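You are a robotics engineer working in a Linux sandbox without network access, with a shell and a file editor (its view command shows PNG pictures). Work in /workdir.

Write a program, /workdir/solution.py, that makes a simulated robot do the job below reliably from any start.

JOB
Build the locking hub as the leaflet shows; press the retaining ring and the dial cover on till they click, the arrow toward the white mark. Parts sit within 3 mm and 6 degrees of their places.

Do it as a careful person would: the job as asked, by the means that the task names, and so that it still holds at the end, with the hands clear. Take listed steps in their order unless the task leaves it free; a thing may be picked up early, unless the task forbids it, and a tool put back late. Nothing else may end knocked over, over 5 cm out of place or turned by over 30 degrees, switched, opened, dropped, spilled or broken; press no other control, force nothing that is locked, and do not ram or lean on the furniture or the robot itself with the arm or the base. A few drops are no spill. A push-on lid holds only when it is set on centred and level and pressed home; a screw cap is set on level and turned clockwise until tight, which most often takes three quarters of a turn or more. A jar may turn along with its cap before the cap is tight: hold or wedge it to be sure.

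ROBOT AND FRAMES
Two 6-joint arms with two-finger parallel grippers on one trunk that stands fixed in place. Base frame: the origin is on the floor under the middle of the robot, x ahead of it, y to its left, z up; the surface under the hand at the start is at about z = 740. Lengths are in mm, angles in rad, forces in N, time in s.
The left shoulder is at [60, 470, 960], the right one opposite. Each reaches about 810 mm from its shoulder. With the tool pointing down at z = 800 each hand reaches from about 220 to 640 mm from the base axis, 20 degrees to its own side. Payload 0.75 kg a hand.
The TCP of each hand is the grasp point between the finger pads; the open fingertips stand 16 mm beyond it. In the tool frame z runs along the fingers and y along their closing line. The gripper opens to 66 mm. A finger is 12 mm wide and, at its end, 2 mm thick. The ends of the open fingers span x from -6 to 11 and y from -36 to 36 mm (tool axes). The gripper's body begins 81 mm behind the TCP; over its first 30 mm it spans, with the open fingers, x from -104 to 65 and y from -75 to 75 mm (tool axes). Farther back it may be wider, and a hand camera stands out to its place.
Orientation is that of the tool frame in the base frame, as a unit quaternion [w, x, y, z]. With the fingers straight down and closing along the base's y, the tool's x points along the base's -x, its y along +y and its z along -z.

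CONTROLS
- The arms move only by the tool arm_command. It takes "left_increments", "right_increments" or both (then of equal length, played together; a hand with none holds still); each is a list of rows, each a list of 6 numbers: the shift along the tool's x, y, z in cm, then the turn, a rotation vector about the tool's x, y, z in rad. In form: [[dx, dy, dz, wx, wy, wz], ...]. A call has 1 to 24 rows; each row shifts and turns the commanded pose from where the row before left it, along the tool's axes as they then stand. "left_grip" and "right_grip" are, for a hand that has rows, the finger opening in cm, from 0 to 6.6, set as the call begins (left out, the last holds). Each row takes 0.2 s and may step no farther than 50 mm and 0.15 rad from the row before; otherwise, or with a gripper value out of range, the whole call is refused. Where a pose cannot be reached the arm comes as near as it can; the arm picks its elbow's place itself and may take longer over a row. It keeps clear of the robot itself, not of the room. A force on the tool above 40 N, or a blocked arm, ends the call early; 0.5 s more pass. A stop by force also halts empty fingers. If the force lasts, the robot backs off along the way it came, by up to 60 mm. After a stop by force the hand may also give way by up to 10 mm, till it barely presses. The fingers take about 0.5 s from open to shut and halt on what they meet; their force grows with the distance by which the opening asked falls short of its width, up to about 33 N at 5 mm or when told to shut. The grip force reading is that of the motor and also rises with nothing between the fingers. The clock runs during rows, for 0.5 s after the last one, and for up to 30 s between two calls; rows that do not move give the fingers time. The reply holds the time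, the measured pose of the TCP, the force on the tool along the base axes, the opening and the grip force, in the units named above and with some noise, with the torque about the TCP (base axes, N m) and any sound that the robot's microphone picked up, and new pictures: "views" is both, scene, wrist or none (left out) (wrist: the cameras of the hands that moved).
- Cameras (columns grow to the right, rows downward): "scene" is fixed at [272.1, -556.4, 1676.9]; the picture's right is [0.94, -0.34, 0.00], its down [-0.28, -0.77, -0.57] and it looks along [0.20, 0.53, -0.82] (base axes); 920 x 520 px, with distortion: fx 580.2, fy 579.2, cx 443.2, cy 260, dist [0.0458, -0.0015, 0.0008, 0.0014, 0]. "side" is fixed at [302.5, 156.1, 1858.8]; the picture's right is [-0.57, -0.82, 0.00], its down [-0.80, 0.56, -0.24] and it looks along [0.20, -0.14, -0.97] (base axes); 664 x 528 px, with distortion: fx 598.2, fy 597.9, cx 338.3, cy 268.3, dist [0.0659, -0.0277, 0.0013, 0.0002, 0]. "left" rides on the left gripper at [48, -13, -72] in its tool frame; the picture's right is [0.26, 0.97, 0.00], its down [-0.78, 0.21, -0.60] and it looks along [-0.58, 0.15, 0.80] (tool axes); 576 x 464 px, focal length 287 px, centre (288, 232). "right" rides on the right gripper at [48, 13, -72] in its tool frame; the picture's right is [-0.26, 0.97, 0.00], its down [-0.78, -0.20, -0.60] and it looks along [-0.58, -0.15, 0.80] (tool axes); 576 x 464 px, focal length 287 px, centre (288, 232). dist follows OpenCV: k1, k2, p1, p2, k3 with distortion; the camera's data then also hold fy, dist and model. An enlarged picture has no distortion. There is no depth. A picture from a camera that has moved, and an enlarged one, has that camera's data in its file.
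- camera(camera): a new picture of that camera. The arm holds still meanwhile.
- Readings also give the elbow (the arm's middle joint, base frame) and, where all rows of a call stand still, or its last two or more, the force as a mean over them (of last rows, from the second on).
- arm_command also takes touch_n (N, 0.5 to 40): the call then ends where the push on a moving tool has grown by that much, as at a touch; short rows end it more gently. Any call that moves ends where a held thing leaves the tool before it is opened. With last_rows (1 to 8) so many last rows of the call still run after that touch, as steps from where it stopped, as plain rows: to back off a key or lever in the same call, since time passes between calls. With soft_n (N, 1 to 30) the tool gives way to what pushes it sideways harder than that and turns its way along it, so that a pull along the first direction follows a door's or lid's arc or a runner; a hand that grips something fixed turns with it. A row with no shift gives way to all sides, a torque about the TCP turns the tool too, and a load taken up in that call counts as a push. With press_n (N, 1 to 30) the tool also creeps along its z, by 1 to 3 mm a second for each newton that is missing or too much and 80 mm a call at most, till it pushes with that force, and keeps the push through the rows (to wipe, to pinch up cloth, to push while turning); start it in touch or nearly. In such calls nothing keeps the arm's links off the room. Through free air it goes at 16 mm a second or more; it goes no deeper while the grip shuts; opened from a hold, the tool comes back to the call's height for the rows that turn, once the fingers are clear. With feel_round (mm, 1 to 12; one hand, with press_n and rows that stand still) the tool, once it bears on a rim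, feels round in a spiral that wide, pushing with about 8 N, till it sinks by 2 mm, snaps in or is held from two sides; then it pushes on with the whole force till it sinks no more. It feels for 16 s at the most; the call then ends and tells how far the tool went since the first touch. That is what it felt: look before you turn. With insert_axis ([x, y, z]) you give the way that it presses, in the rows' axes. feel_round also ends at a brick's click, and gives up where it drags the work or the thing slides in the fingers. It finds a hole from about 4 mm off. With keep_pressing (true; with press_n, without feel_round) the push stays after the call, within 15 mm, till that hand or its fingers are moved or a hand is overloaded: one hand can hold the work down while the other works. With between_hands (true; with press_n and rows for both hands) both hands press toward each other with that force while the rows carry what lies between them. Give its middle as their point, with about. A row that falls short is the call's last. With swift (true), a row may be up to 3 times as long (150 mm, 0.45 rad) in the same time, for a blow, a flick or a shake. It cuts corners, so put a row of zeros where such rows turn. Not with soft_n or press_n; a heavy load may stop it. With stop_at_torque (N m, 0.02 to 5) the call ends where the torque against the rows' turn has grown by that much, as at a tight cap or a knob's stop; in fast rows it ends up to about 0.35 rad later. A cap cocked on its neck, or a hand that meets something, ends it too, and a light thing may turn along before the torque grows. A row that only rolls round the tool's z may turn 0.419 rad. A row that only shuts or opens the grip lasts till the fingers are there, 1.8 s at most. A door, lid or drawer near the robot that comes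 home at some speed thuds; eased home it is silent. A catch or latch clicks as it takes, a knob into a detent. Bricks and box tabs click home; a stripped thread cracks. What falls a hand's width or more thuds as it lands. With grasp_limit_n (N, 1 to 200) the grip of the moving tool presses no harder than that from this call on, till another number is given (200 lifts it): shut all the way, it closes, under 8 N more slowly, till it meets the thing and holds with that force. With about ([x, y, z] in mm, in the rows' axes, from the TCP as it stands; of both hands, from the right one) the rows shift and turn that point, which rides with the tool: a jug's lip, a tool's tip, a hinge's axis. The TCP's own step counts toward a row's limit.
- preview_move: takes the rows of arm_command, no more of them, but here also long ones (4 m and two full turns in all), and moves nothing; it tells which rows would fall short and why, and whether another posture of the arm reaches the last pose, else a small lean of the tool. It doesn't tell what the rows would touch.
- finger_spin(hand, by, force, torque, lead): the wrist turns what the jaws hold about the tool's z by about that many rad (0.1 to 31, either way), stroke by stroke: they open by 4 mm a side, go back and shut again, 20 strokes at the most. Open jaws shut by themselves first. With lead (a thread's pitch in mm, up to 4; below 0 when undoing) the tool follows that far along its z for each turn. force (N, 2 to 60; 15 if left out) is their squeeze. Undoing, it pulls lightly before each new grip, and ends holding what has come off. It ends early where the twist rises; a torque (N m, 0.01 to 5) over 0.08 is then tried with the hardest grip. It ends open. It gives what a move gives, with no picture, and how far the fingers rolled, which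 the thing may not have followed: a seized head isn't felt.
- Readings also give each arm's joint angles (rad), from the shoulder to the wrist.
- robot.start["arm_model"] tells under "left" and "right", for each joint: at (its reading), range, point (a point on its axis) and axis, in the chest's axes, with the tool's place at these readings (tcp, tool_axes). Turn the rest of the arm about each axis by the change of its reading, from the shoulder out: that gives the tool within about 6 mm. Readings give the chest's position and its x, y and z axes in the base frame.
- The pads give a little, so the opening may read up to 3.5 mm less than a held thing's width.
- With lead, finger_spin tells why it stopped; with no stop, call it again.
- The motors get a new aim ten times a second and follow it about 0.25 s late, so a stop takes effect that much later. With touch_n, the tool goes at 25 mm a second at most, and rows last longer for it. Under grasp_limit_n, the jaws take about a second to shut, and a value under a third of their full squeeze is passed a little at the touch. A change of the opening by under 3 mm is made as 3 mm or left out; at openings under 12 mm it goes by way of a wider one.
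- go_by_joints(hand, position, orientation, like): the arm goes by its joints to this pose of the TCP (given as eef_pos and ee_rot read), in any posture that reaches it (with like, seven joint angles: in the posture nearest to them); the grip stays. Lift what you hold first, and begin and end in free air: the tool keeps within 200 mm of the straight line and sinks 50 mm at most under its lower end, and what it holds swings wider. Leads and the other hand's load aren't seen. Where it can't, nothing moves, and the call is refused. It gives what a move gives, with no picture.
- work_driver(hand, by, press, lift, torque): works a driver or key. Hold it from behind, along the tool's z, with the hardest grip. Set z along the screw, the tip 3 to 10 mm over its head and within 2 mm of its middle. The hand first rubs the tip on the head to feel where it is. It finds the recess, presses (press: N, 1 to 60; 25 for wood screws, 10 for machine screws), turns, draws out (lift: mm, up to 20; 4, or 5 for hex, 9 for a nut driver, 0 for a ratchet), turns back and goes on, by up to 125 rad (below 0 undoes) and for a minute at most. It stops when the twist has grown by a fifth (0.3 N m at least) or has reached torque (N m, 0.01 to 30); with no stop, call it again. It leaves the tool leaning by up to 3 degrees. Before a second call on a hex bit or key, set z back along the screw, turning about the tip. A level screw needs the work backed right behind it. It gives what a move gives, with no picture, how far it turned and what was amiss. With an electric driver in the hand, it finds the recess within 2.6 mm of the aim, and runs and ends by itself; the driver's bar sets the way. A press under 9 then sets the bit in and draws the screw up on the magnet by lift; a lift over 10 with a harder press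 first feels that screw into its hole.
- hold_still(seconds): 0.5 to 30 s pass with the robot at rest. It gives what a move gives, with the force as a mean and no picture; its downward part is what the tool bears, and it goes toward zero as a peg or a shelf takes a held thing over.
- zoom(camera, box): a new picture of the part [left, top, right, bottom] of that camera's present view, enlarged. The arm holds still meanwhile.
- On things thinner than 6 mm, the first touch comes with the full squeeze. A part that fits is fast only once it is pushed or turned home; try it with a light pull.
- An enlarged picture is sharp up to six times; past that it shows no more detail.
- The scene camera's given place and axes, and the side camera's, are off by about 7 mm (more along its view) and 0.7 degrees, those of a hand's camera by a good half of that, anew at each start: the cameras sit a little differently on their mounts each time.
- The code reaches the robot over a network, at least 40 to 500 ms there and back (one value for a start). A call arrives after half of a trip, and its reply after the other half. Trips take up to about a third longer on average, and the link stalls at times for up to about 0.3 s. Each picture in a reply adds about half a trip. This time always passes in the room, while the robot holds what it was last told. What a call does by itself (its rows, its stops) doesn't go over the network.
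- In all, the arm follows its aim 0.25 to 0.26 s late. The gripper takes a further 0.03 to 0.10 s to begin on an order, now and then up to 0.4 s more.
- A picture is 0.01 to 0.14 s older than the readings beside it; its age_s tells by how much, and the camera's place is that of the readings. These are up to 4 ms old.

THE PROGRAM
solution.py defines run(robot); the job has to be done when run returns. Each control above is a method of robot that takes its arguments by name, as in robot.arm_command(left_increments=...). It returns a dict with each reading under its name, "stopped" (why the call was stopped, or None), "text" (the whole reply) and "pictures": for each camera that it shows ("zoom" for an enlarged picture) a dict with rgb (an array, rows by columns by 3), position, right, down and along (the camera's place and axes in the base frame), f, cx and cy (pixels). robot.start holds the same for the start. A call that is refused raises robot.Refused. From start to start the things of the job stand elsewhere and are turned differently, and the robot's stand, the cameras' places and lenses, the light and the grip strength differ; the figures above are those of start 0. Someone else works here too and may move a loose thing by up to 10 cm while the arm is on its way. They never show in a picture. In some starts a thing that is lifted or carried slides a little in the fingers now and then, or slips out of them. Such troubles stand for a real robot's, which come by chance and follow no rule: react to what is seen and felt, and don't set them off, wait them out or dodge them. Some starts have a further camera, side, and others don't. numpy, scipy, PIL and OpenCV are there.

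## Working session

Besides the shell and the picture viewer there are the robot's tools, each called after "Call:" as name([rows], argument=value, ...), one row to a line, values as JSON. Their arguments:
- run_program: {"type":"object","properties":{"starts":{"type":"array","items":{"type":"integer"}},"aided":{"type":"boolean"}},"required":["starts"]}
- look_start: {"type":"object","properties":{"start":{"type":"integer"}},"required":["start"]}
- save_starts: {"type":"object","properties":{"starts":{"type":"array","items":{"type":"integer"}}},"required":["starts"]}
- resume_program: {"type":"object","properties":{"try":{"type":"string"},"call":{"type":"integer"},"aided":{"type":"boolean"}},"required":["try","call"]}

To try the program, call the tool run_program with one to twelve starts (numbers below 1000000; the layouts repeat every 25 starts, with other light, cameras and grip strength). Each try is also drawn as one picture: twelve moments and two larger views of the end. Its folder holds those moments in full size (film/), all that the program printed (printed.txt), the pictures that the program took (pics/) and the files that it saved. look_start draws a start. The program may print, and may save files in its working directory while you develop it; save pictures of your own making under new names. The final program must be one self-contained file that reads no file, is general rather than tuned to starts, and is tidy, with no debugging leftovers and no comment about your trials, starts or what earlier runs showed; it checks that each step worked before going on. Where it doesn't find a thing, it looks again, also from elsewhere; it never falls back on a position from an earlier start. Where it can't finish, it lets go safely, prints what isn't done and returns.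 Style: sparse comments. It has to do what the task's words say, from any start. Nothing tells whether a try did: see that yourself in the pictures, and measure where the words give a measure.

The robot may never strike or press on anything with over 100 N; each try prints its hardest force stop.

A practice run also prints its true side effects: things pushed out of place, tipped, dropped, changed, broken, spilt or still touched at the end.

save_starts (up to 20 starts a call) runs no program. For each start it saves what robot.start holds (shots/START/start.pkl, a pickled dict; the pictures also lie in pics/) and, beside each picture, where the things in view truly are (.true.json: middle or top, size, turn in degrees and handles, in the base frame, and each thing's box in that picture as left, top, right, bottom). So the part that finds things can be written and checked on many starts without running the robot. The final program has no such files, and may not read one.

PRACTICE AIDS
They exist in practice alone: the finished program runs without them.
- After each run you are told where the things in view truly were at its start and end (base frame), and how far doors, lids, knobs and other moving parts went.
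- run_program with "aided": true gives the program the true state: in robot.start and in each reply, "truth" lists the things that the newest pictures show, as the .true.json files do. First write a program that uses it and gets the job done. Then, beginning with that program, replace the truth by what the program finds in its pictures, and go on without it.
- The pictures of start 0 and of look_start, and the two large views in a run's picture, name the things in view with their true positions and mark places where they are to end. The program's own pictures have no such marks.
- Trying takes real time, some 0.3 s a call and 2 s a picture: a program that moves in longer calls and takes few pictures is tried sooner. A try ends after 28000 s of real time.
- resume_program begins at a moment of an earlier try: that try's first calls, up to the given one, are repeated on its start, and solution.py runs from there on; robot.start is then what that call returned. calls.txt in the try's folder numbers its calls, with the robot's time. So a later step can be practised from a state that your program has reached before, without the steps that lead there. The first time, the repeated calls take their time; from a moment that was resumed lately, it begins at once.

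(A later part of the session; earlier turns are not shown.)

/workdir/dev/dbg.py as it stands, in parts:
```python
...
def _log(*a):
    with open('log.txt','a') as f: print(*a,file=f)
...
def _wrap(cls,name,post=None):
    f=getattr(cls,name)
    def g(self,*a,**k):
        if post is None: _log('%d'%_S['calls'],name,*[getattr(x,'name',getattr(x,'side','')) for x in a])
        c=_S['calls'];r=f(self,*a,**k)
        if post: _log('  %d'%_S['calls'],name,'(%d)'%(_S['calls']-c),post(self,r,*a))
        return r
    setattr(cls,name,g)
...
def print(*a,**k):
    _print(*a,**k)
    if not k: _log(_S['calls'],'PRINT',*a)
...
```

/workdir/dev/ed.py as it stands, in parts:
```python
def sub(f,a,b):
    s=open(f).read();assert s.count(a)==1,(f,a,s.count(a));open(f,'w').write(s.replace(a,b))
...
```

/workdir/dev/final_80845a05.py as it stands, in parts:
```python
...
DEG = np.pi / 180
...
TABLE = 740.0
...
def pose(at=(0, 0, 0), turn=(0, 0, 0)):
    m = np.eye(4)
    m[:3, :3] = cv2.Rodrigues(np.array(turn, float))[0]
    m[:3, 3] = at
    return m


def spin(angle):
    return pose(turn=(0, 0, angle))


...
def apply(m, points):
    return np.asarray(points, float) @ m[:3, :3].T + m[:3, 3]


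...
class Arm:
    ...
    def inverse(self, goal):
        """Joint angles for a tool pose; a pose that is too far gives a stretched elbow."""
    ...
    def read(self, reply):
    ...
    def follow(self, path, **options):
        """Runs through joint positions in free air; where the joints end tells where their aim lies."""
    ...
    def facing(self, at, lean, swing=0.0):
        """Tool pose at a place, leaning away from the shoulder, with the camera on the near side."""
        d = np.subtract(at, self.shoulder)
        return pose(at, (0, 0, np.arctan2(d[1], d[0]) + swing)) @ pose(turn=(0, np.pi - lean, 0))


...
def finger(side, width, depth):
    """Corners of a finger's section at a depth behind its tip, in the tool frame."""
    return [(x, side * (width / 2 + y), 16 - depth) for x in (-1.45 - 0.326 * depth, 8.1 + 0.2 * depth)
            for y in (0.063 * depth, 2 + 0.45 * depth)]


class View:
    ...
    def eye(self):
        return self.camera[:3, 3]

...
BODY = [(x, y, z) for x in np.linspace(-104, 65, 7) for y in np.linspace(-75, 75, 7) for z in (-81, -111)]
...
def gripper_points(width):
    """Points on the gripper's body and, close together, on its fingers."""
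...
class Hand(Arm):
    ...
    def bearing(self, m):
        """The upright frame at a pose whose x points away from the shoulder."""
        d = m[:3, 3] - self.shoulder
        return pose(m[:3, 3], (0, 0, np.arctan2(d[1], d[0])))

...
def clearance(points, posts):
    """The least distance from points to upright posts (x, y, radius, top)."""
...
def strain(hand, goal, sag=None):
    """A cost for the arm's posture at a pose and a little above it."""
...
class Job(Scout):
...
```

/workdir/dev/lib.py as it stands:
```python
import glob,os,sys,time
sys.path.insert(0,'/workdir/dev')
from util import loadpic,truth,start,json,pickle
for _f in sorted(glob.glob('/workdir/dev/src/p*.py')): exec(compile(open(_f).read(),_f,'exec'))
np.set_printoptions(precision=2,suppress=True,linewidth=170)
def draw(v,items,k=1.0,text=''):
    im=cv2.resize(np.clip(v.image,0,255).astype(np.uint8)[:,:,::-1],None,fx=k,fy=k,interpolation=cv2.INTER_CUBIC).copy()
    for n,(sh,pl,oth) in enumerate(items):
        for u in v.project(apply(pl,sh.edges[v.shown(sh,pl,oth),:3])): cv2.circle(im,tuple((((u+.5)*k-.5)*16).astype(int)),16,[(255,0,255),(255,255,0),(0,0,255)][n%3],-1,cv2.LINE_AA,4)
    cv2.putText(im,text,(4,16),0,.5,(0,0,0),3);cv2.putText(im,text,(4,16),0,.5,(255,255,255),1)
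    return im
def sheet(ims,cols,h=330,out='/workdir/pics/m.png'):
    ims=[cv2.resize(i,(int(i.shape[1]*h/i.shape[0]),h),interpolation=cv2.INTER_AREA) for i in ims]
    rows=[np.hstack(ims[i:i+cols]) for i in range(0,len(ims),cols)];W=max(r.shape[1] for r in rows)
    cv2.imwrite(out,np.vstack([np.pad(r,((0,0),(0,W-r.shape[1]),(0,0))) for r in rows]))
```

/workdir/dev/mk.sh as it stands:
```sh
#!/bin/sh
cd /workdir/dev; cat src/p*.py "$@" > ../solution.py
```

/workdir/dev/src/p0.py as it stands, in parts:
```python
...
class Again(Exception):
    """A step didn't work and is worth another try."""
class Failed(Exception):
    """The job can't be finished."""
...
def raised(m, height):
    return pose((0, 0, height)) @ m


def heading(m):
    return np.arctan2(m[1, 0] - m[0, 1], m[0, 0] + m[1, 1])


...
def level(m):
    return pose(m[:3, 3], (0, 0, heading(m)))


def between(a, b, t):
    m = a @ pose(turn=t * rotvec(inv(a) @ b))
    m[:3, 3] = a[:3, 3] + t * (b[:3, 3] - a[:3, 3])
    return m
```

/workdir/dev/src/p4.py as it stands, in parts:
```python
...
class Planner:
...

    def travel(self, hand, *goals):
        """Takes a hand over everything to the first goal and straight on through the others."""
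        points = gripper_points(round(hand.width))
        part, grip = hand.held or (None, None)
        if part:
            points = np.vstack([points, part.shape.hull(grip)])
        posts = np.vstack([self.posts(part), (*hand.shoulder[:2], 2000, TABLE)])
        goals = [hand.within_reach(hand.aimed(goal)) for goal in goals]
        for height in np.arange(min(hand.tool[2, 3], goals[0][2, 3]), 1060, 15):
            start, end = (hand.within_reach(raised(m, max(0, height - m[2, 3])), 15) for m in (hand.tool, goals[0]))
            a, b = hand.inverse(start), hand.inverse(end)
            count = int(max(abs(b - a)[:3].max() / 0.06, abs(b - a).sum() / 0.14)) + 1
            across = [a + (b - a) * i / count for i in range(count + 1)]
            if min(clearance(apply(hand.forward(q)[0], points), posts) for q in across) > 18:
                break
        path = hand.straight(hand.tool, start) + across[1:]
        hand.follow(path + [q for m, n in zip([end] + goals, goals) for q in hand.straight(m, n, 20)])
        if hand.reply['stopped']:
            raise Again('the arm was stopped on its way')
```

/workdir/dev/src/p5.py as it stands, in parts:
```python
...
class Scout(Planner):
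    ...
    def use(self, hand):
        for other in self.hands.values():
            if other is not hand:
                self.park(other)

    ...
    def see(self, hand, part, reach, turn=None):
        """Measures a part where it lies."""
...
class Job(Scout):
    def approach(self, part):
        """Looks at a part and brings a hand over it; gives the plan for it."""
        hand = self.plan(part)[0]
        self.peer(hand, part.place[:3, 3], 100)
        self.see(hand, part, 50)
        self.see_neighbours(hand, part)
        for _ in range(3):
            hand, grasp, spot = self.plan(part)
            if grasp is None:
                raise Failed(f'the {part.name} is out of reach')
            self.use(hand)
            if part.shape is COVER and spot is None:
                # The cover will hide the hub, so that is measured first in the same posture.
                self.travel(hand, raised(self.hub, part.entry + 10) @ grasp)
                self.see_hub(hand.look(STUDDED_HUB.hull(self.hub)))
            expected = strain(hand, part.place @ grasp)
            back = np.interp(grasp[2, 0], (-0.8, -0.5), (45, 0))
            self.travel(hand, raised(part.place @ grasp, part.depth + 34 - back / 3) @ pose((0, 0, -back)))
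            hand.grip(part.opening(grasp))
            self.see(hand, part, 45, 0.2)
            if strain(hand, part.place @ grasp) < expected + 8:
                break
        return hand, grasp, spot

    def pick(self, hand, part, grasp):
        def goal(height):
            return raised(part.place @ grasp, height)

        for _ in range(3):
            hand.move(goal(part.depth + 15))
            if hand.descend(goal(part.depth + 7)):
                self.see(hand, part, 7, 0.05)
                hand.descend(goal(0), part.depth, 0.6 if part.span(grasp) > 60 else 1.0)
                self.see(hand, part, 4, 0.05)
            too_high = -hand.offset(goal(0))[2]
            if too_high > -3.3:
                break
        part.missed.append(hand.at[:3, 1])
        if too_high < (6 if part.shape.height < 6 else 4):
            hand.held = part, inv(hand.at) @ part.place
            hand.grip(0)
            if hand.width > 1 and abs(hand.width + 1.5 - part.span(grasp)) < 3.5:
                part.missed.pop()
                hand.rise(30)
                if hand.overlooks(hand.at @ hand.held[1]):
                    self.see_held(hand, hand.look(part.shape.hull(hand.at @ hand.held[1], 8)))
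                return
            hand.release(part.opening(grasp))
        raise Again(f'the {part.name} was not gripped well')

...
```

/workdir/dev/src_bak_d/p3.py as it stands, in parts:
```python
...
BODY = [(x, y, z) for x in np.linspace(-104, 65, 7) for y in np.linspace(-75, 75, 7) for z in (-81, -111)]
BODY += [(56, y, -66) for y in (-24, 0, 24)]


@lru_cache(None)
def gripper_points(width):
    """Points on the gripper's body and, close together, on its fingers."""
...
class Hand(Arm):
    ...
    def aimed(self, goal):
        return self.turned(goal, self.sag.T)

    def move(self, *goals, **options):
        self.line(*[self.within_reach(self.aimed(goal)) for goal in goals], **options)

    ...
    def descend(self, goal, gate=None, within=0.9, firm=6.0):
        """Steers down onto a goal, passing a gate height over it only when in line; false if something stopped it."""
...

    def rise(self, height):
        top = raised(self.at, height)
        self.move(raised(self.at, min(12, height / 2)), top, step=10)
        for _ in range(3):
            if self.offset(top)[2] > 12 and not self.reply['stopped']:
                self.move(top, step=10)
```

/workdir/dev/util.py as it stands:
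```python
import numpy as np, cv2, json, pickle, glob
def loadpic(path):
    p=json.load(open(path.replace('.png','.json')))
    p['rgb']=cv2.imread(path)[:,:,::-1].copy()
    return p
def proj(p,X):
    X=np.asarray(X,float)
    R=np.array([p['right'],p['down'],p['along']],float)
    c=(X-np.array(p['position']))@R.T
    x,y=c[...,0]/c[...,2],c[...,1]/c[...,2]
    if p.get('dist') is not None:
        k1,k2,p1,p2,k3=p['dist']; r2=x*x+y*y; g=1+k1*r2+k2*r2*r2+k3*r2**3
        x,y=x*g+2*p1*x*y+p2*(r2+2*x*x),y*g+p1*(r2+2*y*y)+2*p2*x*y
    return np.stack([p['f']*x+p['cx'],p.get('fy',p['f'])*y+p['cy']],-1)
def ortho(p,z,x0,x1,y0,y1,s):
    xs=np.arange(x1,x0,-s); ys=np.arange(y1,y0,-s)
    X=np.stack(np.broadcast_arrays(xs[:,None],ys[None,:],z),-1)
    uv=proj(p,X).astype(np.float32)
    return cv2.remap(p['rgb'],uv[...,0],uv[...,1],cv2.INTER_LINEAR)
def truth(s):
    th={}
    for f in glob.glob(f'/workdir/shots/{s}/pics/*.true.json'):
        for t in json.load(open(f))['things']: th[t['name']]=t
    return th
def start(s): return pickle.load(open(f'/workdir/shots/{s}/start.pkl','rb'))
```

View /workdir/pics/m.png

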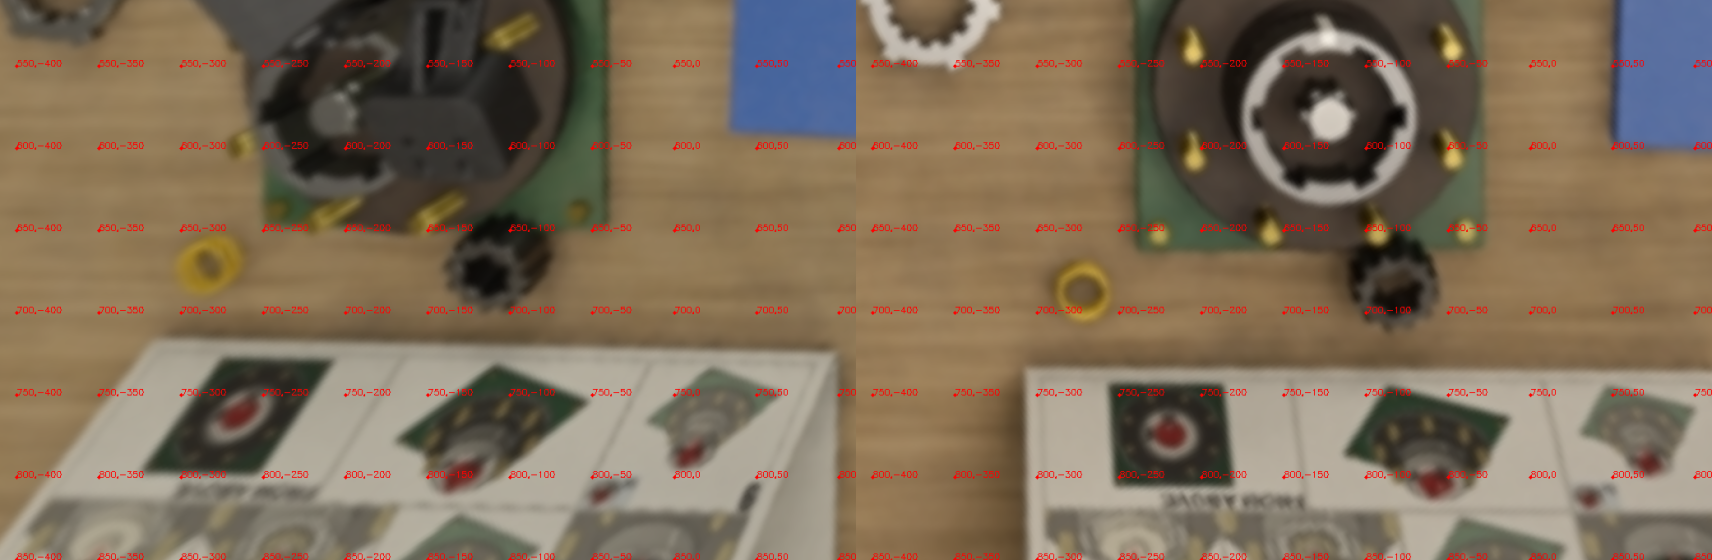

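```bash
cd /workdir/dev && cat > t42.py <<'E'
from lib import *
class R: start=start(14)
J=Job(R);J.hub=pose((560,-150,827),(0,0,np.pi));h=J.right
RAIL=[(x,y,z) for x,half,z in((21,75,-81),(23,75,-108),(33,50,-104)) for x in (-x,0,x) for y in np.linspace(-half,half,21)]
CAM=[(56+x,14+y,-81+z) for x,y,z in np.vstack([np.eye(3),-np.eye(3)])*12]
P=np.vstack([RAIL,CAM,gripper_points(66)[len(BODY):]]);n1=len(RAIL);n2=n1+len(CAM)
def best(p,depth,inset):
    posts=J.posts(p);out=[]
    tip=np.array(finger(-1,66,0)[3])
    for swing in np.arange(-10,31,5)*DEG:
      d=apply(h.bearing(p.place)@spin(swing),(-inset,0,0))-p.place[:3,3]
      at=apply(p.place,p.place[:3,:3].T@d*(1,1,0)-(0,0,depth))
      for lean in np.arange(30,56,2)*DEG:
        for roll in np.arange(20,80,10)*DEG:
            G=h.facing(at,lean,swing)@spin(roll)@pose(-tip)
            if strain(h,G)<100:
                X=apply(G,P);c=[clearance(Y,posts) for Y in(X[:n1],X[n1:n2],X[n2:])];out.append((min(c),*c,swing/DEG,lean/DEG,roll/DEG,*h.inverse(G)))
    return np.array(sorted(out,reverse=True))
if __name__=='__main__':
    p=J.parts[1]
    for pl in (pose((683,-102,771),(0,13*DEG,0)),pose((688,-110,766)),pose((688,-125,766))):
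        p.place=pl
        for depth,inset in((4,8),(6,6),(8,4),(10,2)): print(pl[:3,3],depth,inset,best(p,depth,inset)[0])
    p=J.parts[6];p.place=pose((694,-135,752))
    for depth,inset in((4,8),(6,6)): print('spring',depth,inset,best(p,depth,inset)[0])
E
python3 t42.py
```

```text
[ 683. -102.  771.] 4 8 [ 7.78  8.11  7.78  8.06 15.   42.   50.    0.5  -0.17  0.38  0.31  0.67  0.41]
[ 683. -102.  771.] 6 6 [ 3.85  5.18  6.95  3.85 10.   42.   50.    0.52 -0.17  0.38  0.2   0.65  0.57]
[ 683. -102.  771.] 8 4 [ 1.23  1.23  9.14  2.36 25.   50.   70.    0.44 -0.17  0.44  0.72  0.63  0.24]
[ 683. -102.  771.] 10 2 [-0.95 -0.62 -0.95  0.46 25.   50.   60.    0.45 -0.18  0.48  0.74  0.6   0.05]
[ 688. -110.  766.] 4 8 [ 1.53  1.53  9.57  1.62 20.   48.   70.    0.44 -0.19  0.48  0.59  0.57  0.41]
[ 688. -110.  766.] 6 6 [ 0.16  0.84  7.57  0.16 20.   48.   70.    0.45 -0.17  0.45  0.58  0.58  0.43]
[ 688. -110.  766.] 8 4 [-0.68 -0.2   3.43 -0.68 20.   50.   70.    0.44 -0.18  0.49  0.67  0.53  0.34]
[ 688. -110.  766.] 10 2 [-2.68 -0.3   1.63 -2.68 20.   50.   70.    0.44 -0.17  0.46  0.66  0.54  0.35]
[ 688. -125.  766.] 4 8 [ 1.61 15.79  1.61  3.58 30.   48.   60.    0.4  -0.19  0.47  0.74  0.7  -0.02]
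[ 688. -125.  766.] 6 6 [ 1.34 11.8   1.34  1.52 25.   46.   60.    0.42 -0.18  0.46  0.62  0.66  0.16]
[ 688. -125.  766.] 8 4 [-0.29  8.84  1.21 -0.29 30.   52.   70.    0.38 -0.17  0.48  0.88  0.66  0.03]
[ 688. -125.  766.] 10 2 [-1.62  4.12  1.43 -1.62 25.   50.   70.    0.4  -0.18  0.49  0.76  0.6   0.19]
spring 4 8 [-9.93 10.25 -5.31 -9.93 30.   54.   70.    0.35 -0.18  0.56  1.01  0.62 -0.11]
spring 6 6 [-11.43   7.84  -7.31 -11.43  30.    54.    70.     0.36  -0.17   0.54   1.     0.62  -0.1 ]
```

```bash
cd /workdir/dev && cat > t43.py <<'E'
from t42 import *
from scipy.optimize import differential_evolution as de
from multiprocessing import Pool
def fing(w):
    pts=[]
    for side in(-1,1):
        for d in (0,5,10,16,23,31,38,45,52,60,68,76,86):
            for x in np.linspace(max(-1.45-0.326*d,-25),min(8.1+0.2*d+(6 if 60<d<80 else 0),30),2+d//12):
                for y in np.linspace(0.063*d,min(2+0.45*d,27),2+d//20): pts.append((x,side*(w/2+y),16-d))
    return np.array(pts)
p=J.parts[1];p.place=pose((690,-120,766));posts=J.posts(p)
ALL={w:np.vstack([RAIL,CAM,fing(w)]) for w in (0,30,66)}
def ev(x,side,w,at,show=False):
    az,lean,roll=x
    R=spin(az)@pose(turn=(0,np.pi-lean,0))@spin(roll)
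    tip=np.array(finger(side,w,0));low=tip[apply(R,tip)[:,2].argmin()]
    G=pose(np.array(at)-apply(R,low))@R
    q=h.inverse(G);X=apply(G,ALL[w])
    c=[clearance(Y,posts) for Y in(X[:n1],X[n1:n2],X[n2:])]+[X[:,2].min()-TABLE]
    lim=min((-0.165-q[1])*600,(q[2]-0.2)*100,(q[4]-0.15)*100,(2.3-abs(q[3]))*100,(2.9-abs(q[5]))*100)
    if show: return 'az %.0f lean %.0f roll %.0f'%tuple(x/DEG)+' %s %s'%(q[1:3],np.round(c[:3],0))
    return -(min(c)+min(lim,0)*3)
def go(at):
    out=[]
    for side,w,rng in((-1,66,(0,2.2)),(1,66,(-2.6,0))):
        r=de(ev,[(10*DEG,110*DEG),(15*DEG,65*DEG),rng],args=(side,w,at),seed=2,maxiter=25,popsize=14,polish=False,tol=1e-3)
        out.append('%5.1f %s'%(-r.fun,ev(r.x,side,w,at,True)))
    return '%s '%(at,)+' | '.join(out)
with Pool(2) as PP:
    for l in PP.map(go,[(x,y,761) for x in(686,694,702) for y in range(-110,-200,-12)]): print(l)
E
timeout 570 python3 t43.py
```

```text
(686, -110, 761)   0.8 az 48 lean 47 roll 59 [-0.17  0.43] [1. 1. 1.] |   3.2 az 62 lean 46 roll -148 [-0.17  0.45] [ 4. 99.  3.]
(686, -122, 761)   1.4 az 41 lean 43 roll 54 [-0.17  0.4 ] [2. 2. 1.] |   3.7 az 68 lean 53 roll -135 [-0.17  0.5 ] [ 9. 99.  4.]
(686, -134, 761)   1.7 az 23 lean 41 roll 36 [-0.17  0.39] [2. 2. 2.] |   8.7 az 70 lean 55 roll -128 [-0.17  0.52] [17. 99.  9.]
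(686, -146, 761)  -1.1 az 11 lean 43 roll 23 [-0.17  0.44] [-1. -1. -1.] |  13.0 az 69 lean 49 roll -126 [-0.17  0.46] [25. 99. 13.]
(686, -158, 761)  13.2 az 63 lean 50 roll 75 [-0.17  0.45] [32. 14. 13.] |  16.4 az 68 lean 47 roll -123 [-0.17  0.43] [33. 99. 16.]
(686, -170, 761)  19.6 az 63 lean 48 roll 77 [-0.17  0.43] [40. 20. 20.] |  19.7 az 70 lean 47 roll -121 [-0.17  0.43] [40. 99. 20.]
(686, -182, 761)  21.0 az 52 lean 38 roll 73 [-0.17  0.36] [41. 22. 21.] |  21.0 az 51 lean 33 roll -130 [-0.17  0.35] [36. 99. 21.]
(686, -194, 761)  21.0 az 66 lean 40 roll 53 [-0.18  0.4 ] [47. 25. 21.] |  20.5 az 48 lean 30 roll -133 [-0.17  0.35] [37. 99. 21.]
(694, -110, 761)   1.3 az 47 lean 52 roll 70 [-0.17  0.46] [ 1. 10.  1.] |   3.7 az 55 lean 47 roll -143 [-0.17  0.46] [ 4. 99.  4.]
(694, -122, 761)   0.5 az 35 lean 44 roll 42 [-0.17  0.42] [1. 1. 0.] |   7.0 az 65 lean 56 roll -135 [-0.17  0.53] [ 7. 99.  7.]
(694, -134, 761)   0.3 az 56 lean 51 roll 64 [-0.17  0.47] [14.  0.  0.] |  11.8 az 66 lean 54 roll -130 [-0.17  0.51] [15. 99. 12.]
(694, -146, 761)   7.4 az 61 lean 56 roll 72 [-0.17  0.51] [24.  8.  7.] |  16.6 az 65 lean 51 roll -128 [-0.17  0.48] [25. 99. 17.]
(694, -158, 761)  14.3 az 59 lean 50 roll 73 [-0.17  0.45] [32. 14. 15.] |  20.9 az 66 lean 48 roll -125 [-0.17  0.45] [33. 99. 21.]
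(694, -170, 761)  20.3 az 57 lean 47 roll 75 [-0.16  0.42] [38. 20. 20.] |  21.0 az 66 lean 48 roll -122 [-0.17  0.45] [41. 99. 21.]
(694, -182, 761)  21.0 az 54 lean 45 roll 80 [-0.19  0.45] [41. 28. 22.] |  21.0 az 67 lean 48 roll -121 [-0.17  0.46] [47. 99. 22.]
(694, -194, 761)  21.0 az 58 lean 43 roll 73 [-0.18  0.41] [59. 26. 23.] |  21.0 az 34 lean 39 roll -137 [-0.3   0.66] [28. 99. 21.]
(702, -110, 761)   1.5 az 42 lean 54 roll 71 [-0.17  0.49] [ 1. 15.  1.] |   2.3 az 55 lean 54 roll -135 [-0.17  0.51] [ 2. 99.  6.]
(702, -122, 761)   1.2 az 36 lean 49 roll 62 [-0.17  0.44] [ 1. 15.  1.] |   7.6 az 58 lean 52 roll -140 [-0.17  0.5 ] [ 8. 99.  8.]
(702, -134, 761)   4.0 az 54 lean 55 roll 68 [-0.17  0.49] [12.  4.  4.] |  14.2 az 61 lean 53 roll -135 [-0.17  0.5 ] [14. 99. 14.]
(702, -146, 761)   8.8 az 55 lean 54 roll 71 [-0.17  0.49] [22.  9.  9.] |  20.2 az 62 lean 52 roll -130 [-0.17  0.49] [23. 99. 20.]
(702, -158, 761)  12.8 az 65 lean 64 roll 50 [-0.17  0.6 ] [23. 13. 13.] |  21.0 az 59 lean 49 roll -131 [-0.2   0.52] [29. 99. 22.]
(702, -170, 761)  20.8 az 57 lean 52 roll 78 [-0.17  0.46] [38. 21. 21.] |  21.0 az 62 lean 47 roll -131 [-0.18  0.48] [35. 99. 23.]
(702, -182, 761)  21.0 az 55 lean 50 roll 78 [-0.19  0.5 ] [45. 25. 22.] |  21.0 az 57 lean 50 roll -131 [-0.27  0.68] [34. 99. 22.]
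(702, -194, 761)  21.0 az 60 lean 48 roll 69 [-0.17  0.44] [61. 28. 25.] |  21.0 az 41 lean 41 roll -113 [-0.24  0.54] [36. 99. 23.]
```

```bash
cd /workdir/dev && cat > t44.py <<'E'
from t42 import *
exec('def fing'+open('t43.py').read().split('def fing')[1].split('p=J')[0])
D405=[(x,y,z) for x,z in((-104,-115),(-92,-95),(-60,-110),(-70,-138)) for y in(-25,0,25)]
P2=np.vstack([RAIL,D405,fing(66)]);P1=np.vstack([RAIL,D405,gripper_points(66)[len(BODY):]]);n2=n1+len(D405)
HOOK=np.array([-1.45,35,16])
def pointing(at,v): return pose(at,(0,0,np.arctan2(v[1],v[0])))@pose(turn=(0,-np.arctan2(v[2],norm(v[:2])),0))
def trail(h,start,target):
    wrist=apply(start,(0,0,-h.links[4]));old=apply(start,HOOK)-wrist
    R,r=norm((wrist-h.shoulder)[:2]),norm((target-h.shoulder)[:2])
    d=np.arccos(min(1,(R*R+r*r+(target[2]-wrist[2])**2-old@old)/(2*R*r)))
    new=np.r_[(h.shoulder+apply(spin(-d),target-h.shoulder)*R/r)[:2],wrist[2]]
    return pointing(new,target-new)@inv(pointing(wrist,old))@start
def search(p,depth,inset,way):
    posts=J.posts(p);out=[]
    at=apply(p.place,p.place[:3,:3].T@np.r_[inset,0]*(1,1,0)-(0,0,depth))
    W=np.vstack([np.linspace(at,way[0],5),np.linspace(way[0],way[1],8)[1:]])
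    for swing in np.arange(10,46,5)*DEG:
      for lean in np.arange(36,62,3)*DEG:
        for roll in np.arange(-180,-100,6)*DEG:
            G=h.facing(at,lean,swing)@spin(roll)@pose(-HOOK)
            if strain(h,G)<100:
                M=[trail(h,G,w) for w in W]
                c=[clearance(apply(m,P2),posts) for m in M];out.append((min(c),c,M,(swing/DEG,lean/DEG,roll/DEG)))
    out.sort(key=lambda o:-o[0])
    for r,c,M,x in out[:2]:
        k=np.argmin(c);X=apply(M[k],P2)
        print(depth,inset,np.round(x),'%.1f'%r,np.round(c[:7]),np.round([clearance(Y,posts) for Y in(X[:n1],X[n1:n2],X[n2:])]),'coarse %.1f'%min(clearance(apply(m,P1),posts) for m in M),h.inverse(M[0]),'xmax %.0f zmin %.0f'%(max(apply(m,P2)[:,0].max() for m in M),min(apply(m,P2)[:n2,2].min() for m in M)))
p=J.parts[1];p.place=pose((683,-102,771),(0,13*DEG,0))
for depth,inset in((4,(-4,-7)),(5,(0,-6)),(6,(0,-4))):
    search(p,depth,inset,[(696,-130,760),(696,-225,760)])
p.place=pose((690,-110,766));search(p,5,(0,-6),[(696,-135,760),(696,-225,760)])
p=J.parts[6];p.place=pose((694,-135,752));search(p,5,(0,-6),[(694,-160,747),(694,-225,747)])
E
timeout 570 python3 t44.py
```

```text
4 (-4, -7) [  10.   42. -120.] -5.5 [-5. -5. -5. -5. -5. -5. -5.] [26. -5.  5.] coarse -5.5 [ 0.52 -0.18  0.4   0.21  0.64 -2.4 ] xmax 722 zmin 809
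4 (-4, -7) [  15.   42. -120.] -5.5 [-5. -5. -5. -5. -5. -5. -5.] [31. -5.  8.] coarse -5.5 [ 0.5  -0.17  0.38  0.31  0.67 -2.56] xmax 722 zmin 809
5 (0, -6) [  10.   45. -108.] -8.9 [-9. -9. -9. -8. -4. -5. -1.] [-9.  5.  1.] coarse -8.9 [ 0.5  -0.19  0.44  0.26  0.56 -2.25] xmax 732 zmin 802
5 (0, -6) [  15.   45. -108.] -8.9 [-4. -9. -9. -7. -4. -5. -1.] [-9.  5.  2.] coarse -8.9 [ 0.49 -0.17  0.4   0.38  0.61 -2.42] xmax 733 zmin 802
6 (0, -4) [  20.   48. -102.] -5.2 [-1. -2. -2. -2. -3. -5.  0.] [12.  0. -5.] coarse -5.9 [ 0.46 -0.17  0.44  0.57  0.59 -2.56] xmax 733 zmin 797
6 (0, -4) [  20.   48. -108.] -6.6 [-5. -6. -6. -6. -5. -7. -7.] [25. -7.  6.] coarse -6.6 [ 0.46 -0.19  0.47  0.58  0.58 -2.67] xmax 730 zmin 796
5 (0, -6) [  15.   48. -102.] -5.5 [-5. -4. -4. -3. -5. -3. -3.] [-5. -2. -2.] coarse -5.5 [ 0.46 -0.18  0.46  0.47  0.53 -2.41] xmax 725 zmin 794
5 (0, -6) [  20.   51. -102.] -7.5 [-7. -7. -7. -7. -8. -8. -8.] [ 7. -8. -6.] coarse -7.5 [ 0.44 -0.19  0.51  0.71  0.52 -2.7 ] xmax 720 zmin 788
5 (0, -6) [  35.   48. -144.] -10.0 [-10.  -7.  -8.  -8.  -9.  -8.  -4.] [  1. -10.  -5.] coarse -10.0 [ 0.37 -0.17  0.53  0.85  0.71  2.53] xmax 720 zmin 771
5 (0, -6) [  35.   51. -144.] -10.1 [ -8.  -9. -10. -10. -10.  -8.  -4.] [  1.  -4. -10.] coarse -9.1 [ 0.36 -0.19  0.59  0.98  0.67  2.4 ] xmax 717 zmin 764
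```

```bash
cd /workdir/dev && python3 - <<'E'
s=open('t43.py').read()
s=s.replace("ALL={w:np.vstack([RAIL,CAM,fing(w)])","D405=[(x,y,z) for x,z in((-104,-115),(-98,-105),(-92,-95),(-76,-102),(-60,-110),(-70,-138),(-87,-127)) for y in(-25,-12,0,12,25)];n2+=len(D405)\nALL={w:np.vstack([RAIL,CAM,D405,fing(w)])")
s=s.replace("(2.9-abs(q[5]))","(3.0-abs(q[5]))").replace("((-1,66,(0,2.2)),(1,66,(-2.6,0)))","((1,66,(-3.14,-2.1)),(1,66,(-2.1,-0.8)))")
s=s.replace("for x in(686,694,702) for y in range(-110,-200,-12)]","for x in(690,700) for y in range(-110,-170,-12)]+[(681,-108,767),(683,-106,765),(688,-114,764)]").replace("maxiter=25","maxiter=35")
open('t45.py','w').write(s)
E
timeout 570 python3 t45.py
```

```text
(690, -110, 761) -11.6 az 66 lean 51 roll -159 [-0.17  0.51] [ -5. -12. -12.] |  -1.8 az 53 lean 54 roll -94 [-0.17  0.49] [-2. -2. -2.]
(690, -122, 761)  -6.7 az 69 lean 55 roll -146 [-0.17  0.53] [ 2. -7. -7.] |  -0.5 az 42 lean 46 roll -99 [-0.17  0.41] [-0.  4. -0.]
(690, -134, 761)  -1.1 az 70 lean 57 roll -137 [-0.17  0.55] [10. -1. -1.] |  -2.8 az 52 lean 48 roll -87 [-0.18  0.47] [ 2. 15. -3.]
(690, -146, 761)   3.9 az 71 lean 57 roll -133 [-0.16  0.54] [19.  4.  4.] |   1.3 az 60 lean 53 roll -93 [-0.17  0.47] [16.  2.  1.]
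(690, -158, 761)  11.7 az 72 lean 55 roll -129 [-0.17  0.51] [28. 12. 12.] |   6.6 az 58 lean 48 roll -95 [-0.17  0.43] [25.  7.  7.]
(700, -110, 761) -13.0 az 60 lean 49 roll -168 [-0.17  0.51] [-10. -13. -13.] |  -4.5 az 53 lean 62 roll -81 [-0.17  0.56] [-5.  4. -4.]
(700, -122, 761)  -8.5 az 63 lean 51 roll -156 [-0.17  0.51] [-2. -8. -8.] |  -1.4 az 43 lean 50 roll -98 [-0.17  0.45] [-1. -1. -1.]
(700, -134, 761)  -3.4 az 65 lean 54 roll -147 [-0.17  0.52] [ 7. -3. -3.] |  -1.2 az 33 lean 46 roll -101 [-0.17  0.42] [-1.  2. -1.]
(700, -146, 761)   0.6 az 64 lean 48 roll -146 [-0.17  0.47] [14.  1.  1.] |   2.5 az 55 lean 54 roll -91 [-0.17  0.49] [14.  3.  3.]
(700, -158, 761)   7.4 az 67 lean 50 roll -139 [-0.17  0.48] [23.  7.  8.] |   7.7 az 52 lean 48 roll -93 [-0.17  0.44] [20.  8.  8.]
(681, -108, 767)  -2.4 az 35 lean 42 roll -124 [-0.17  0.38] [-2. -2. -2.] |   2.6 az 51 lean 46 roll -105 [-0.17  0.4 ] [3. 3. 5.]
(683, -106, 765)  -6.0 az 23 lean 44 roll -145 [-0.17  0.42] [-6. -6. -4.] |  -0.8 az 49 lean 47 roll -105 [-0.17  0.41] [-1. -0.  3.]
(688, -114, 764)  -8.5 az 69 lean 53 roll -151 [-0.17  0.51] [-0. -8. -8.] |  -0.1 az 46 lean 47 roll -98 [-0.17  0.42] [-0.  6.  0.]
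```

```bash
cd /workdir/dev && cat > t46.py <<'E'
from t42 import *
exec('def fing'+open('t43.py').read().split('def fing')[1].split('p=J')[0])
D405=[(x,y,z) for x,z in((-104,-115),(-92,-95),(-60,-110),(-70,-138)) for y in(-25,0,25)]
P2=np.vstack([RAIL,CAM,D405,fing(66)]);P1=np.vstack([RAIL,CAM,D405,gripper_points(66)[len(BODY):]]);n2=n1+len(D405)+len(CAM)
def pointing(at,v): return pose(at,(0,0,np.arctan2(v[1],v[0])))@pose(turn=(0,-np.arctan2(v[2],norm(v[:2])),0))
def trail(h,start,HOOK,target,sign):
    wrist=apply(start,(0,0,-h.links[4]));old=apply(start,HOOK)-wrist
    R,r=norm((wrist-h.shoulder)[:2]),norm((target-h.shoulder)[:2])
    d=np.arccos(min(1,(R*R+r*r+(target[2]-wrist[2])**2-old@old)/(2*R*r)))
    new=np.r_[(h.shoulder+apply(spin(sign*d),target-h.shoulder)*R/r)[:2],wrist[2]]
    return pointing(new,target-new)@inv(pointing(wrist,old))@start
def search(h,p,depth,inset,xl,length,rolls):
    posts=J.posts(p);out=[];sign=np.sign(h.shoulder[1]-p.place[1,3]);c0=p.place[:3,3];z=TABLE+p.shape.height-depth
    for swing in -sign*np.arange(0,41,5)*DEG:
      u=(h.bearing(p.place)@spin(swing))[:3,0]*-inset
      at=apply(p.place,p.place[:3,:3].T@u*(1,1,0)-(0,0,depth))
      a,b=(xl+u[0],at[1]+sign*25,z),(xl+u[0],at[1]+sign*length,z)
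      W=np.vstack([np.linspace(at,a,5),np.linspace(a,b,8)[1:]])
      for lean in np.arange(36,66,2)*DEG:
        for roll in np.array(rolls)*DEG:
            HOOK=np.array([8.1 if abs(roll)<np.pi/2 else -1.45,-35*np.sign(roll),16])
            G=h.facing(at,lean,swing)@spin(roll)@pose(-HOOK)
            if strain(h,G)<100:
                M=[trail(h,G,HOOK,w,sign) for w in W]
                if norm(M[0]-G)>1: continue
                c=[min(clearance(apply(m,P2),posts),apply(m,P2)[:n2,2].min()-TABLE) for m in M];out.append((min(c),c,M,(swing/DEG,lean/DEG,roll/DEG)))
    out.sort(key=lambda o:-o[0])
    if not out: print('none')
    for r,c,M,x in out[:2]:
        k=np.argmin(c);X=apply(M[k],P2)
        print(c0,depth,np.round(x),'%.1f'%r,np.round(c[:8]),np.round([clearance(Y,posts) for Y in(X[:n1],X[n1:n2],X[n2:])]),'coarse %.1f'%min(clearance(apply(m,P1),posts) for m in M),h.inverse(M[0])[1:],'xmax %.0f zmin %.0f'%(max(apply(m,P2)[:,0].max() for m in M),min(apply(m,P2)[:n2,2].min() for m in M)))
p=J.parts[1]
for rolls in(range(20,91,10),range(-120,-50,10)):
  p.place=pose((683,-102,771),(0,13*DEG,0));search(h,p,2,10,700,110,rolls)
  p.place=pose((690,-112,766));search(h,p,2,10,700,110,rolls)
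  p.place=pose((690,-130,766));search(h,p,2,10,700,110,rolls)
p.place=pose((730,73,766));search(J.hands['left'],p,0,20,700,50,range(-60,61,10))
E
timeout 570 python3 t46.py
```

```text
[ 683. -102.  771.] 2 [10. 40. 40.] -1.4 [ 5.  5.  4. -1. -1.  0. -1. -1.] [16.  3. -1.] coarse -1.2 [-0.18  0.38  0.2   0.69  0.4 ] xmax 751 zmin 820
[ 683. -102.  771.] 2 [15. 40. 40.] -1.5 [ 4.  5.  4. -2. -1.  0. -1. -1.] [17.  3. -2.] coarse -1.1 [-0.17  0.37  0.27  0.71  0.28] xmax 752 zmin 820
[ 690. -112.  766.] 2 [25. 46. 50.] -3.2 [-3. -3. -3. -3. -3. -0.  6. 20.] [11. -3. -3.] coarse -3.1 [-0.19  0.46  0.61  0.66  0.  ] xmax 758 zmin 803
[ 690. -112.  766.] 2 [30. 50. 60.] -3.2 [-3. -2. -1.  2.  2.  5. 11. 23.] [ 9.  2. -3.] coarse 1.5 [-0.17  0.45  0.79  0.69 -0.05] xmax 764 zmin 795
[ 690. -130.  766.] 2 [35. 50. 60.] 1.5 [ 2.  2.  2.  5.  5. 16. 27. 27.] [24.  2.  3.] coarse 1.5 [-0.18  0.46  0.84  0.76 -0.17] xmax 766 zmin 795
[ 690. -130.  766.] 2 [35. 56. 70.] 1.2 [ 1.  5.  7.  8. 10. 19. 21. 21.] [21.  2.  1.] coarse 2.5 [-0.19  0.55  1.07  0.71 -0.21] xmax 763 zmin 783
[ 683. -102.  771.] 2 [  15.   42. -120.] -3.9 [-2. -2. -3. -3. -3. -4. -3. -3.] [10. -3. -4.] coarse -5.0 [-0.19  0.42  0.32  0.66 -2.56] xmax 730 zmin 812
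[ 683. -102.  771.] 2 [  20.   44. -110.] -4.3 [ 4.  3. -3. -3.  2. -4.  2.  3.] [ 7.  3. -4.] coarse -3.0 [-0.18  0.41  0.46  0.67 -2.59] xmax 733 zmin 808
[ 690. -112.  766.] 2 [ 20.  48. -90.] -5.2 [-1. -4. -5. -5. -5.  4. 12. 15.] [ 6. 15. -5.] coarse -5.3 [-0.19  0.47  0.6   0.59 -2.38] xmax 732 zmin 799
[ 690. -112.  766.] 2 [ 30.  58. -70.] -5.3 [-5. -5. -5. -5. -4.  1.  7. 11.] [ 5. 27. -5.] coarse -5.8 [-0.17  0.53  1.11  0.63 -2.63] xmax 737 zmin 780
[ 690. -130.  766.] 2 [  40.   58. -120.] -2.5 [-3. -3. -3. -1.  5. 17. 17. 19.] [22. -3.  8.] coarse -2.5 [-0.19  0.58  1.16  0.78  2.62] xmax 729 zmin 778
[ 690. -130.  766.] 2 [  40.   56. -120.] -4.0 [-4.  1.  1.  1.  3. 19. 19. 21.] [22. -4.  8.] coarse -4.0 [-0.19  0.55  1.08  0.79  2.69] xmax 730 zmin 781
none
```

```bash
cd /workdir/dev && cat ed.py && cat > e.py <<'E'
from ed import *
sub('src/p0.py','''def between(a, b, t):''','''def pointing(at, toward):
    """The pose at a place whose x axis points toward another and whose y axis is level."""
    x, y, z = toward - at
    return pose(at, (0, 0, np.arctan2(y, x))) @ pose(turn=(0, -np.arctan2(z, np.hypot(x, y)), 0))


def between(a, b, t):''')
sub('src/p3.py','''BODY += [(56, y, -66) for y in (-24, 0, 24)]
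''','''BODY += [(56, y, -66) for y in (-24, 0, 24)]
RAIL = [(x, y, z) for x in (-22, 0, 22) for y in range(-75, 76, 10) for z in (-81, -108)]
CAMERA = (56, 14, -81) + 12 * np.vstack([np.eye(3), -np.eye(3)])
FINGERTIP = np.array(finger(-1, 66, 0)[3])
''')
sub('src/p3.py','''    def rise(self, height):''','''    def trailing(self, start, target):
        """The pose that takes one fingertip to a target by waist and wrist alone, the wrist going ahead."""
        wrist, tip = apply(start, [(0, 0, -self.links[4]), FINGERTIP])
        arm, reach = (norm((at - self.shoulder)[:2]) for at in (wrist, target))
        cosine = (arm ** 2 + reach ** 2 + (target - wrist)[2] ** 2 - norm(tip - wrist) ** 2) / (2 * arm * reach)
        ahead = self.shoulder + apply(spin(-np.arccos(min(cosine, 1))), target - self.shoulder) * arm / reach
        return pointing(np.r_[ahead[:2], wrist[2]], target) @ inv(pointing(wrist, tip)) @ start

    def rise(self, height):''')
sub('src/p4.py','''    def travel(self, hand, *goals):''','''    def hook(self, part):
        """For a part behind the hub: a pose with one fingertip in its hole, and the shifts that take it past."""
        hand, posts, best = self.hands['right'], self.posts(part), (-5, None)
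        points = np.vstack([RAIL, CAMERA, gripper_points(66)[len(BODY):]])
        x, y, z = (self.hub[0, 3] + 112 + part.shape.radius, self.hub[1, 3] - 70, TABLE + part.shape.height) - part.place[:3, 3]
        shifts = np.vstack([np.linspace((0, 0, 0), (x, -25, z), 6), np.linspace((x, -25, z), (x, y, z), 16)[1:]])
        for swing in np.arange(0, 41, 5) * DEG:
            near = spin(heading(inv(part.place) @ hand.bearing(part.place)) + swing)
            edge = apply(part.place @ near, (3 - part.shape.tubes[0, 2], 0, -2))
            for lean in np.arange(34, 60, 2) * DEG:
                for roll in np.arange(30, 81, 10) * DEG:
                    start = hand.facing(edge, lean, swing) @ spin(roll) @ pose(-FINGERTIP)
                    if strain(hand, start) < 100:
                        room = min(clearance(apply(hand.trailing(start, edge + shift), points), posts)
                                   for shift in shifts)
                        best = max(best, (room, inv(part.place) @ start), key=lambda way: way[0])
        return best[1], shifts

    def travel(self, hand, *goals):''')
sub('src/p5.py','''            if grasp is None:
                raise Failed(f'the {part.name} is out of reach')
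''','''            if grasp is None:
                self.slide_out(part)
                raise Again(f'the {part.name} lay behind the hub')
''')
sub('src/p5.py','''    def pick(self, hand, part, grasp):''','''    def slide_out(self, part):
        hand = self.right
        hook, shifts = self.hook(part)
        if hook is None:
            raise Failed(f'the {part.name} is out of reach')
        self.use(hand)
        self.travel(hand, raised(part.place @ hook, 40))
        self.see(hand, part, 45, 0.2)
        hand.move(raised(part.place @ hook, 20))
        hand.descend(raised(part.place @ hook, 10))
        self.see(hand, part, 7, 0.05)
        hand.descend(raised(part.place @ hook, -1), 3)
        self.see(hand, part, 7, 0.05)
        start = hand.tool
        path = [hand.inverse(hand.trailing(start, apply(start, FINGERTIP) + shift)) for shift in shifts]
        for i in range(1, len(path), 2):
            tip = apply(hand.at, FINGERTIP)
            _log('TIP', tip - part.place[:3, 3], 'q', hand.q, 'want', path[i - 1], 'F', hand.force)
            hand.follow(path[i:i + 2], views='scene')
            part.place = pose(apply(hand.at, FINGERTIP) - tip) @ part.place
            self.see(hand, part, 21, 0.5)
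        hand.rise(40)

    def pick(self, hand, part, grasp):''')
E
python3 e.py && cat >> dbg.py <<'E'
_wrap(Planner,'hook',lambda s,r,p:'None' if r[0] is None else 'q %s lean %.0f end %s'%(s.right.inverse(s.right.aimed(p.place@r[0])),np.arccos(-(p.place@r[0])[2,2])/DEG,r[1][-1]))
E
./mk.sh dbg.py
```

```text
def sub(f,a,b):
    s=open(f).read();assert s.count(a)==1,(f,a,s.count(a));open(f,'w').write(s.replace(a,b))
def cut(f,a,b,new=''):
    s=open(f).read();assert s.count(a)==1,(f,a,s.count(a));i=s.index(a);j=s.index(b,i+1) if b else len(s);open(f,'w').write(s[:i]+new+s[j:])
```

Call:
run_program(starts=[614], aided=true)

```text
start 614: the program ran to its end; ended at 689 s after 545 calls; force stops 0; side effects: none; picture: runs/077_start614/film.png
truly, at the start (base frame, mm): thrust washer middle [445.0, 179.0, 762.0], turned -92.0 degrees; drive gear middle [680.0, -102.0, 758.0], turned 169.0 degrees; return spring middle [536.0, 187.0, 757.0], turned 99.0 degrees; dial spring middle [688.0, -288.0, 746.0], turned -147.0 degrees; clutch ring middle [512.0, -378.0, 746.0], turned 142.0 degrees; cam cup middle [255.0, -245.0, 753.0], turned -22.0 degrees; retaining ring middle [441.0, 89.0, 762.0], turned -92.0 degrees; dial cover middle [698.0, -522.0, 766.0], turned 170.0 degrees; parts board middle [498.0, 132.0, 750.0], turned -92.0 degrees
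truly, at the end (base frame, mm): thrust washer middle [560.0, -150.0, 797.0], turned -178.0 degrees; drive gear middle [560.0, -150.0, 812.0], turned 90.0 degrees; return spring middle [560.0, -150.0, 802.0], turned 34.0 degrees; dial spring middle [559.0, -151.0, 843.0], turned -134.0 degrees; clutch ring middle [561.0, -150.0, 815.0], turned 150.0 degrees; cam cup middle [559.0, -150.0, 834.0], turned 1.0 degrees; retaining ring middle [560.0, -150.0, 828.0], turned -145.0 degrees; dial cover middle [560.0, -150.0, 848.0], turned -86.0 degrees; parts board middle [498.0, 131.0, 750.0], turned -94.0 degrees
Trying again: the thrust washer is not in the fingers.
Trying again: the drive gear lay behind the hub.
```

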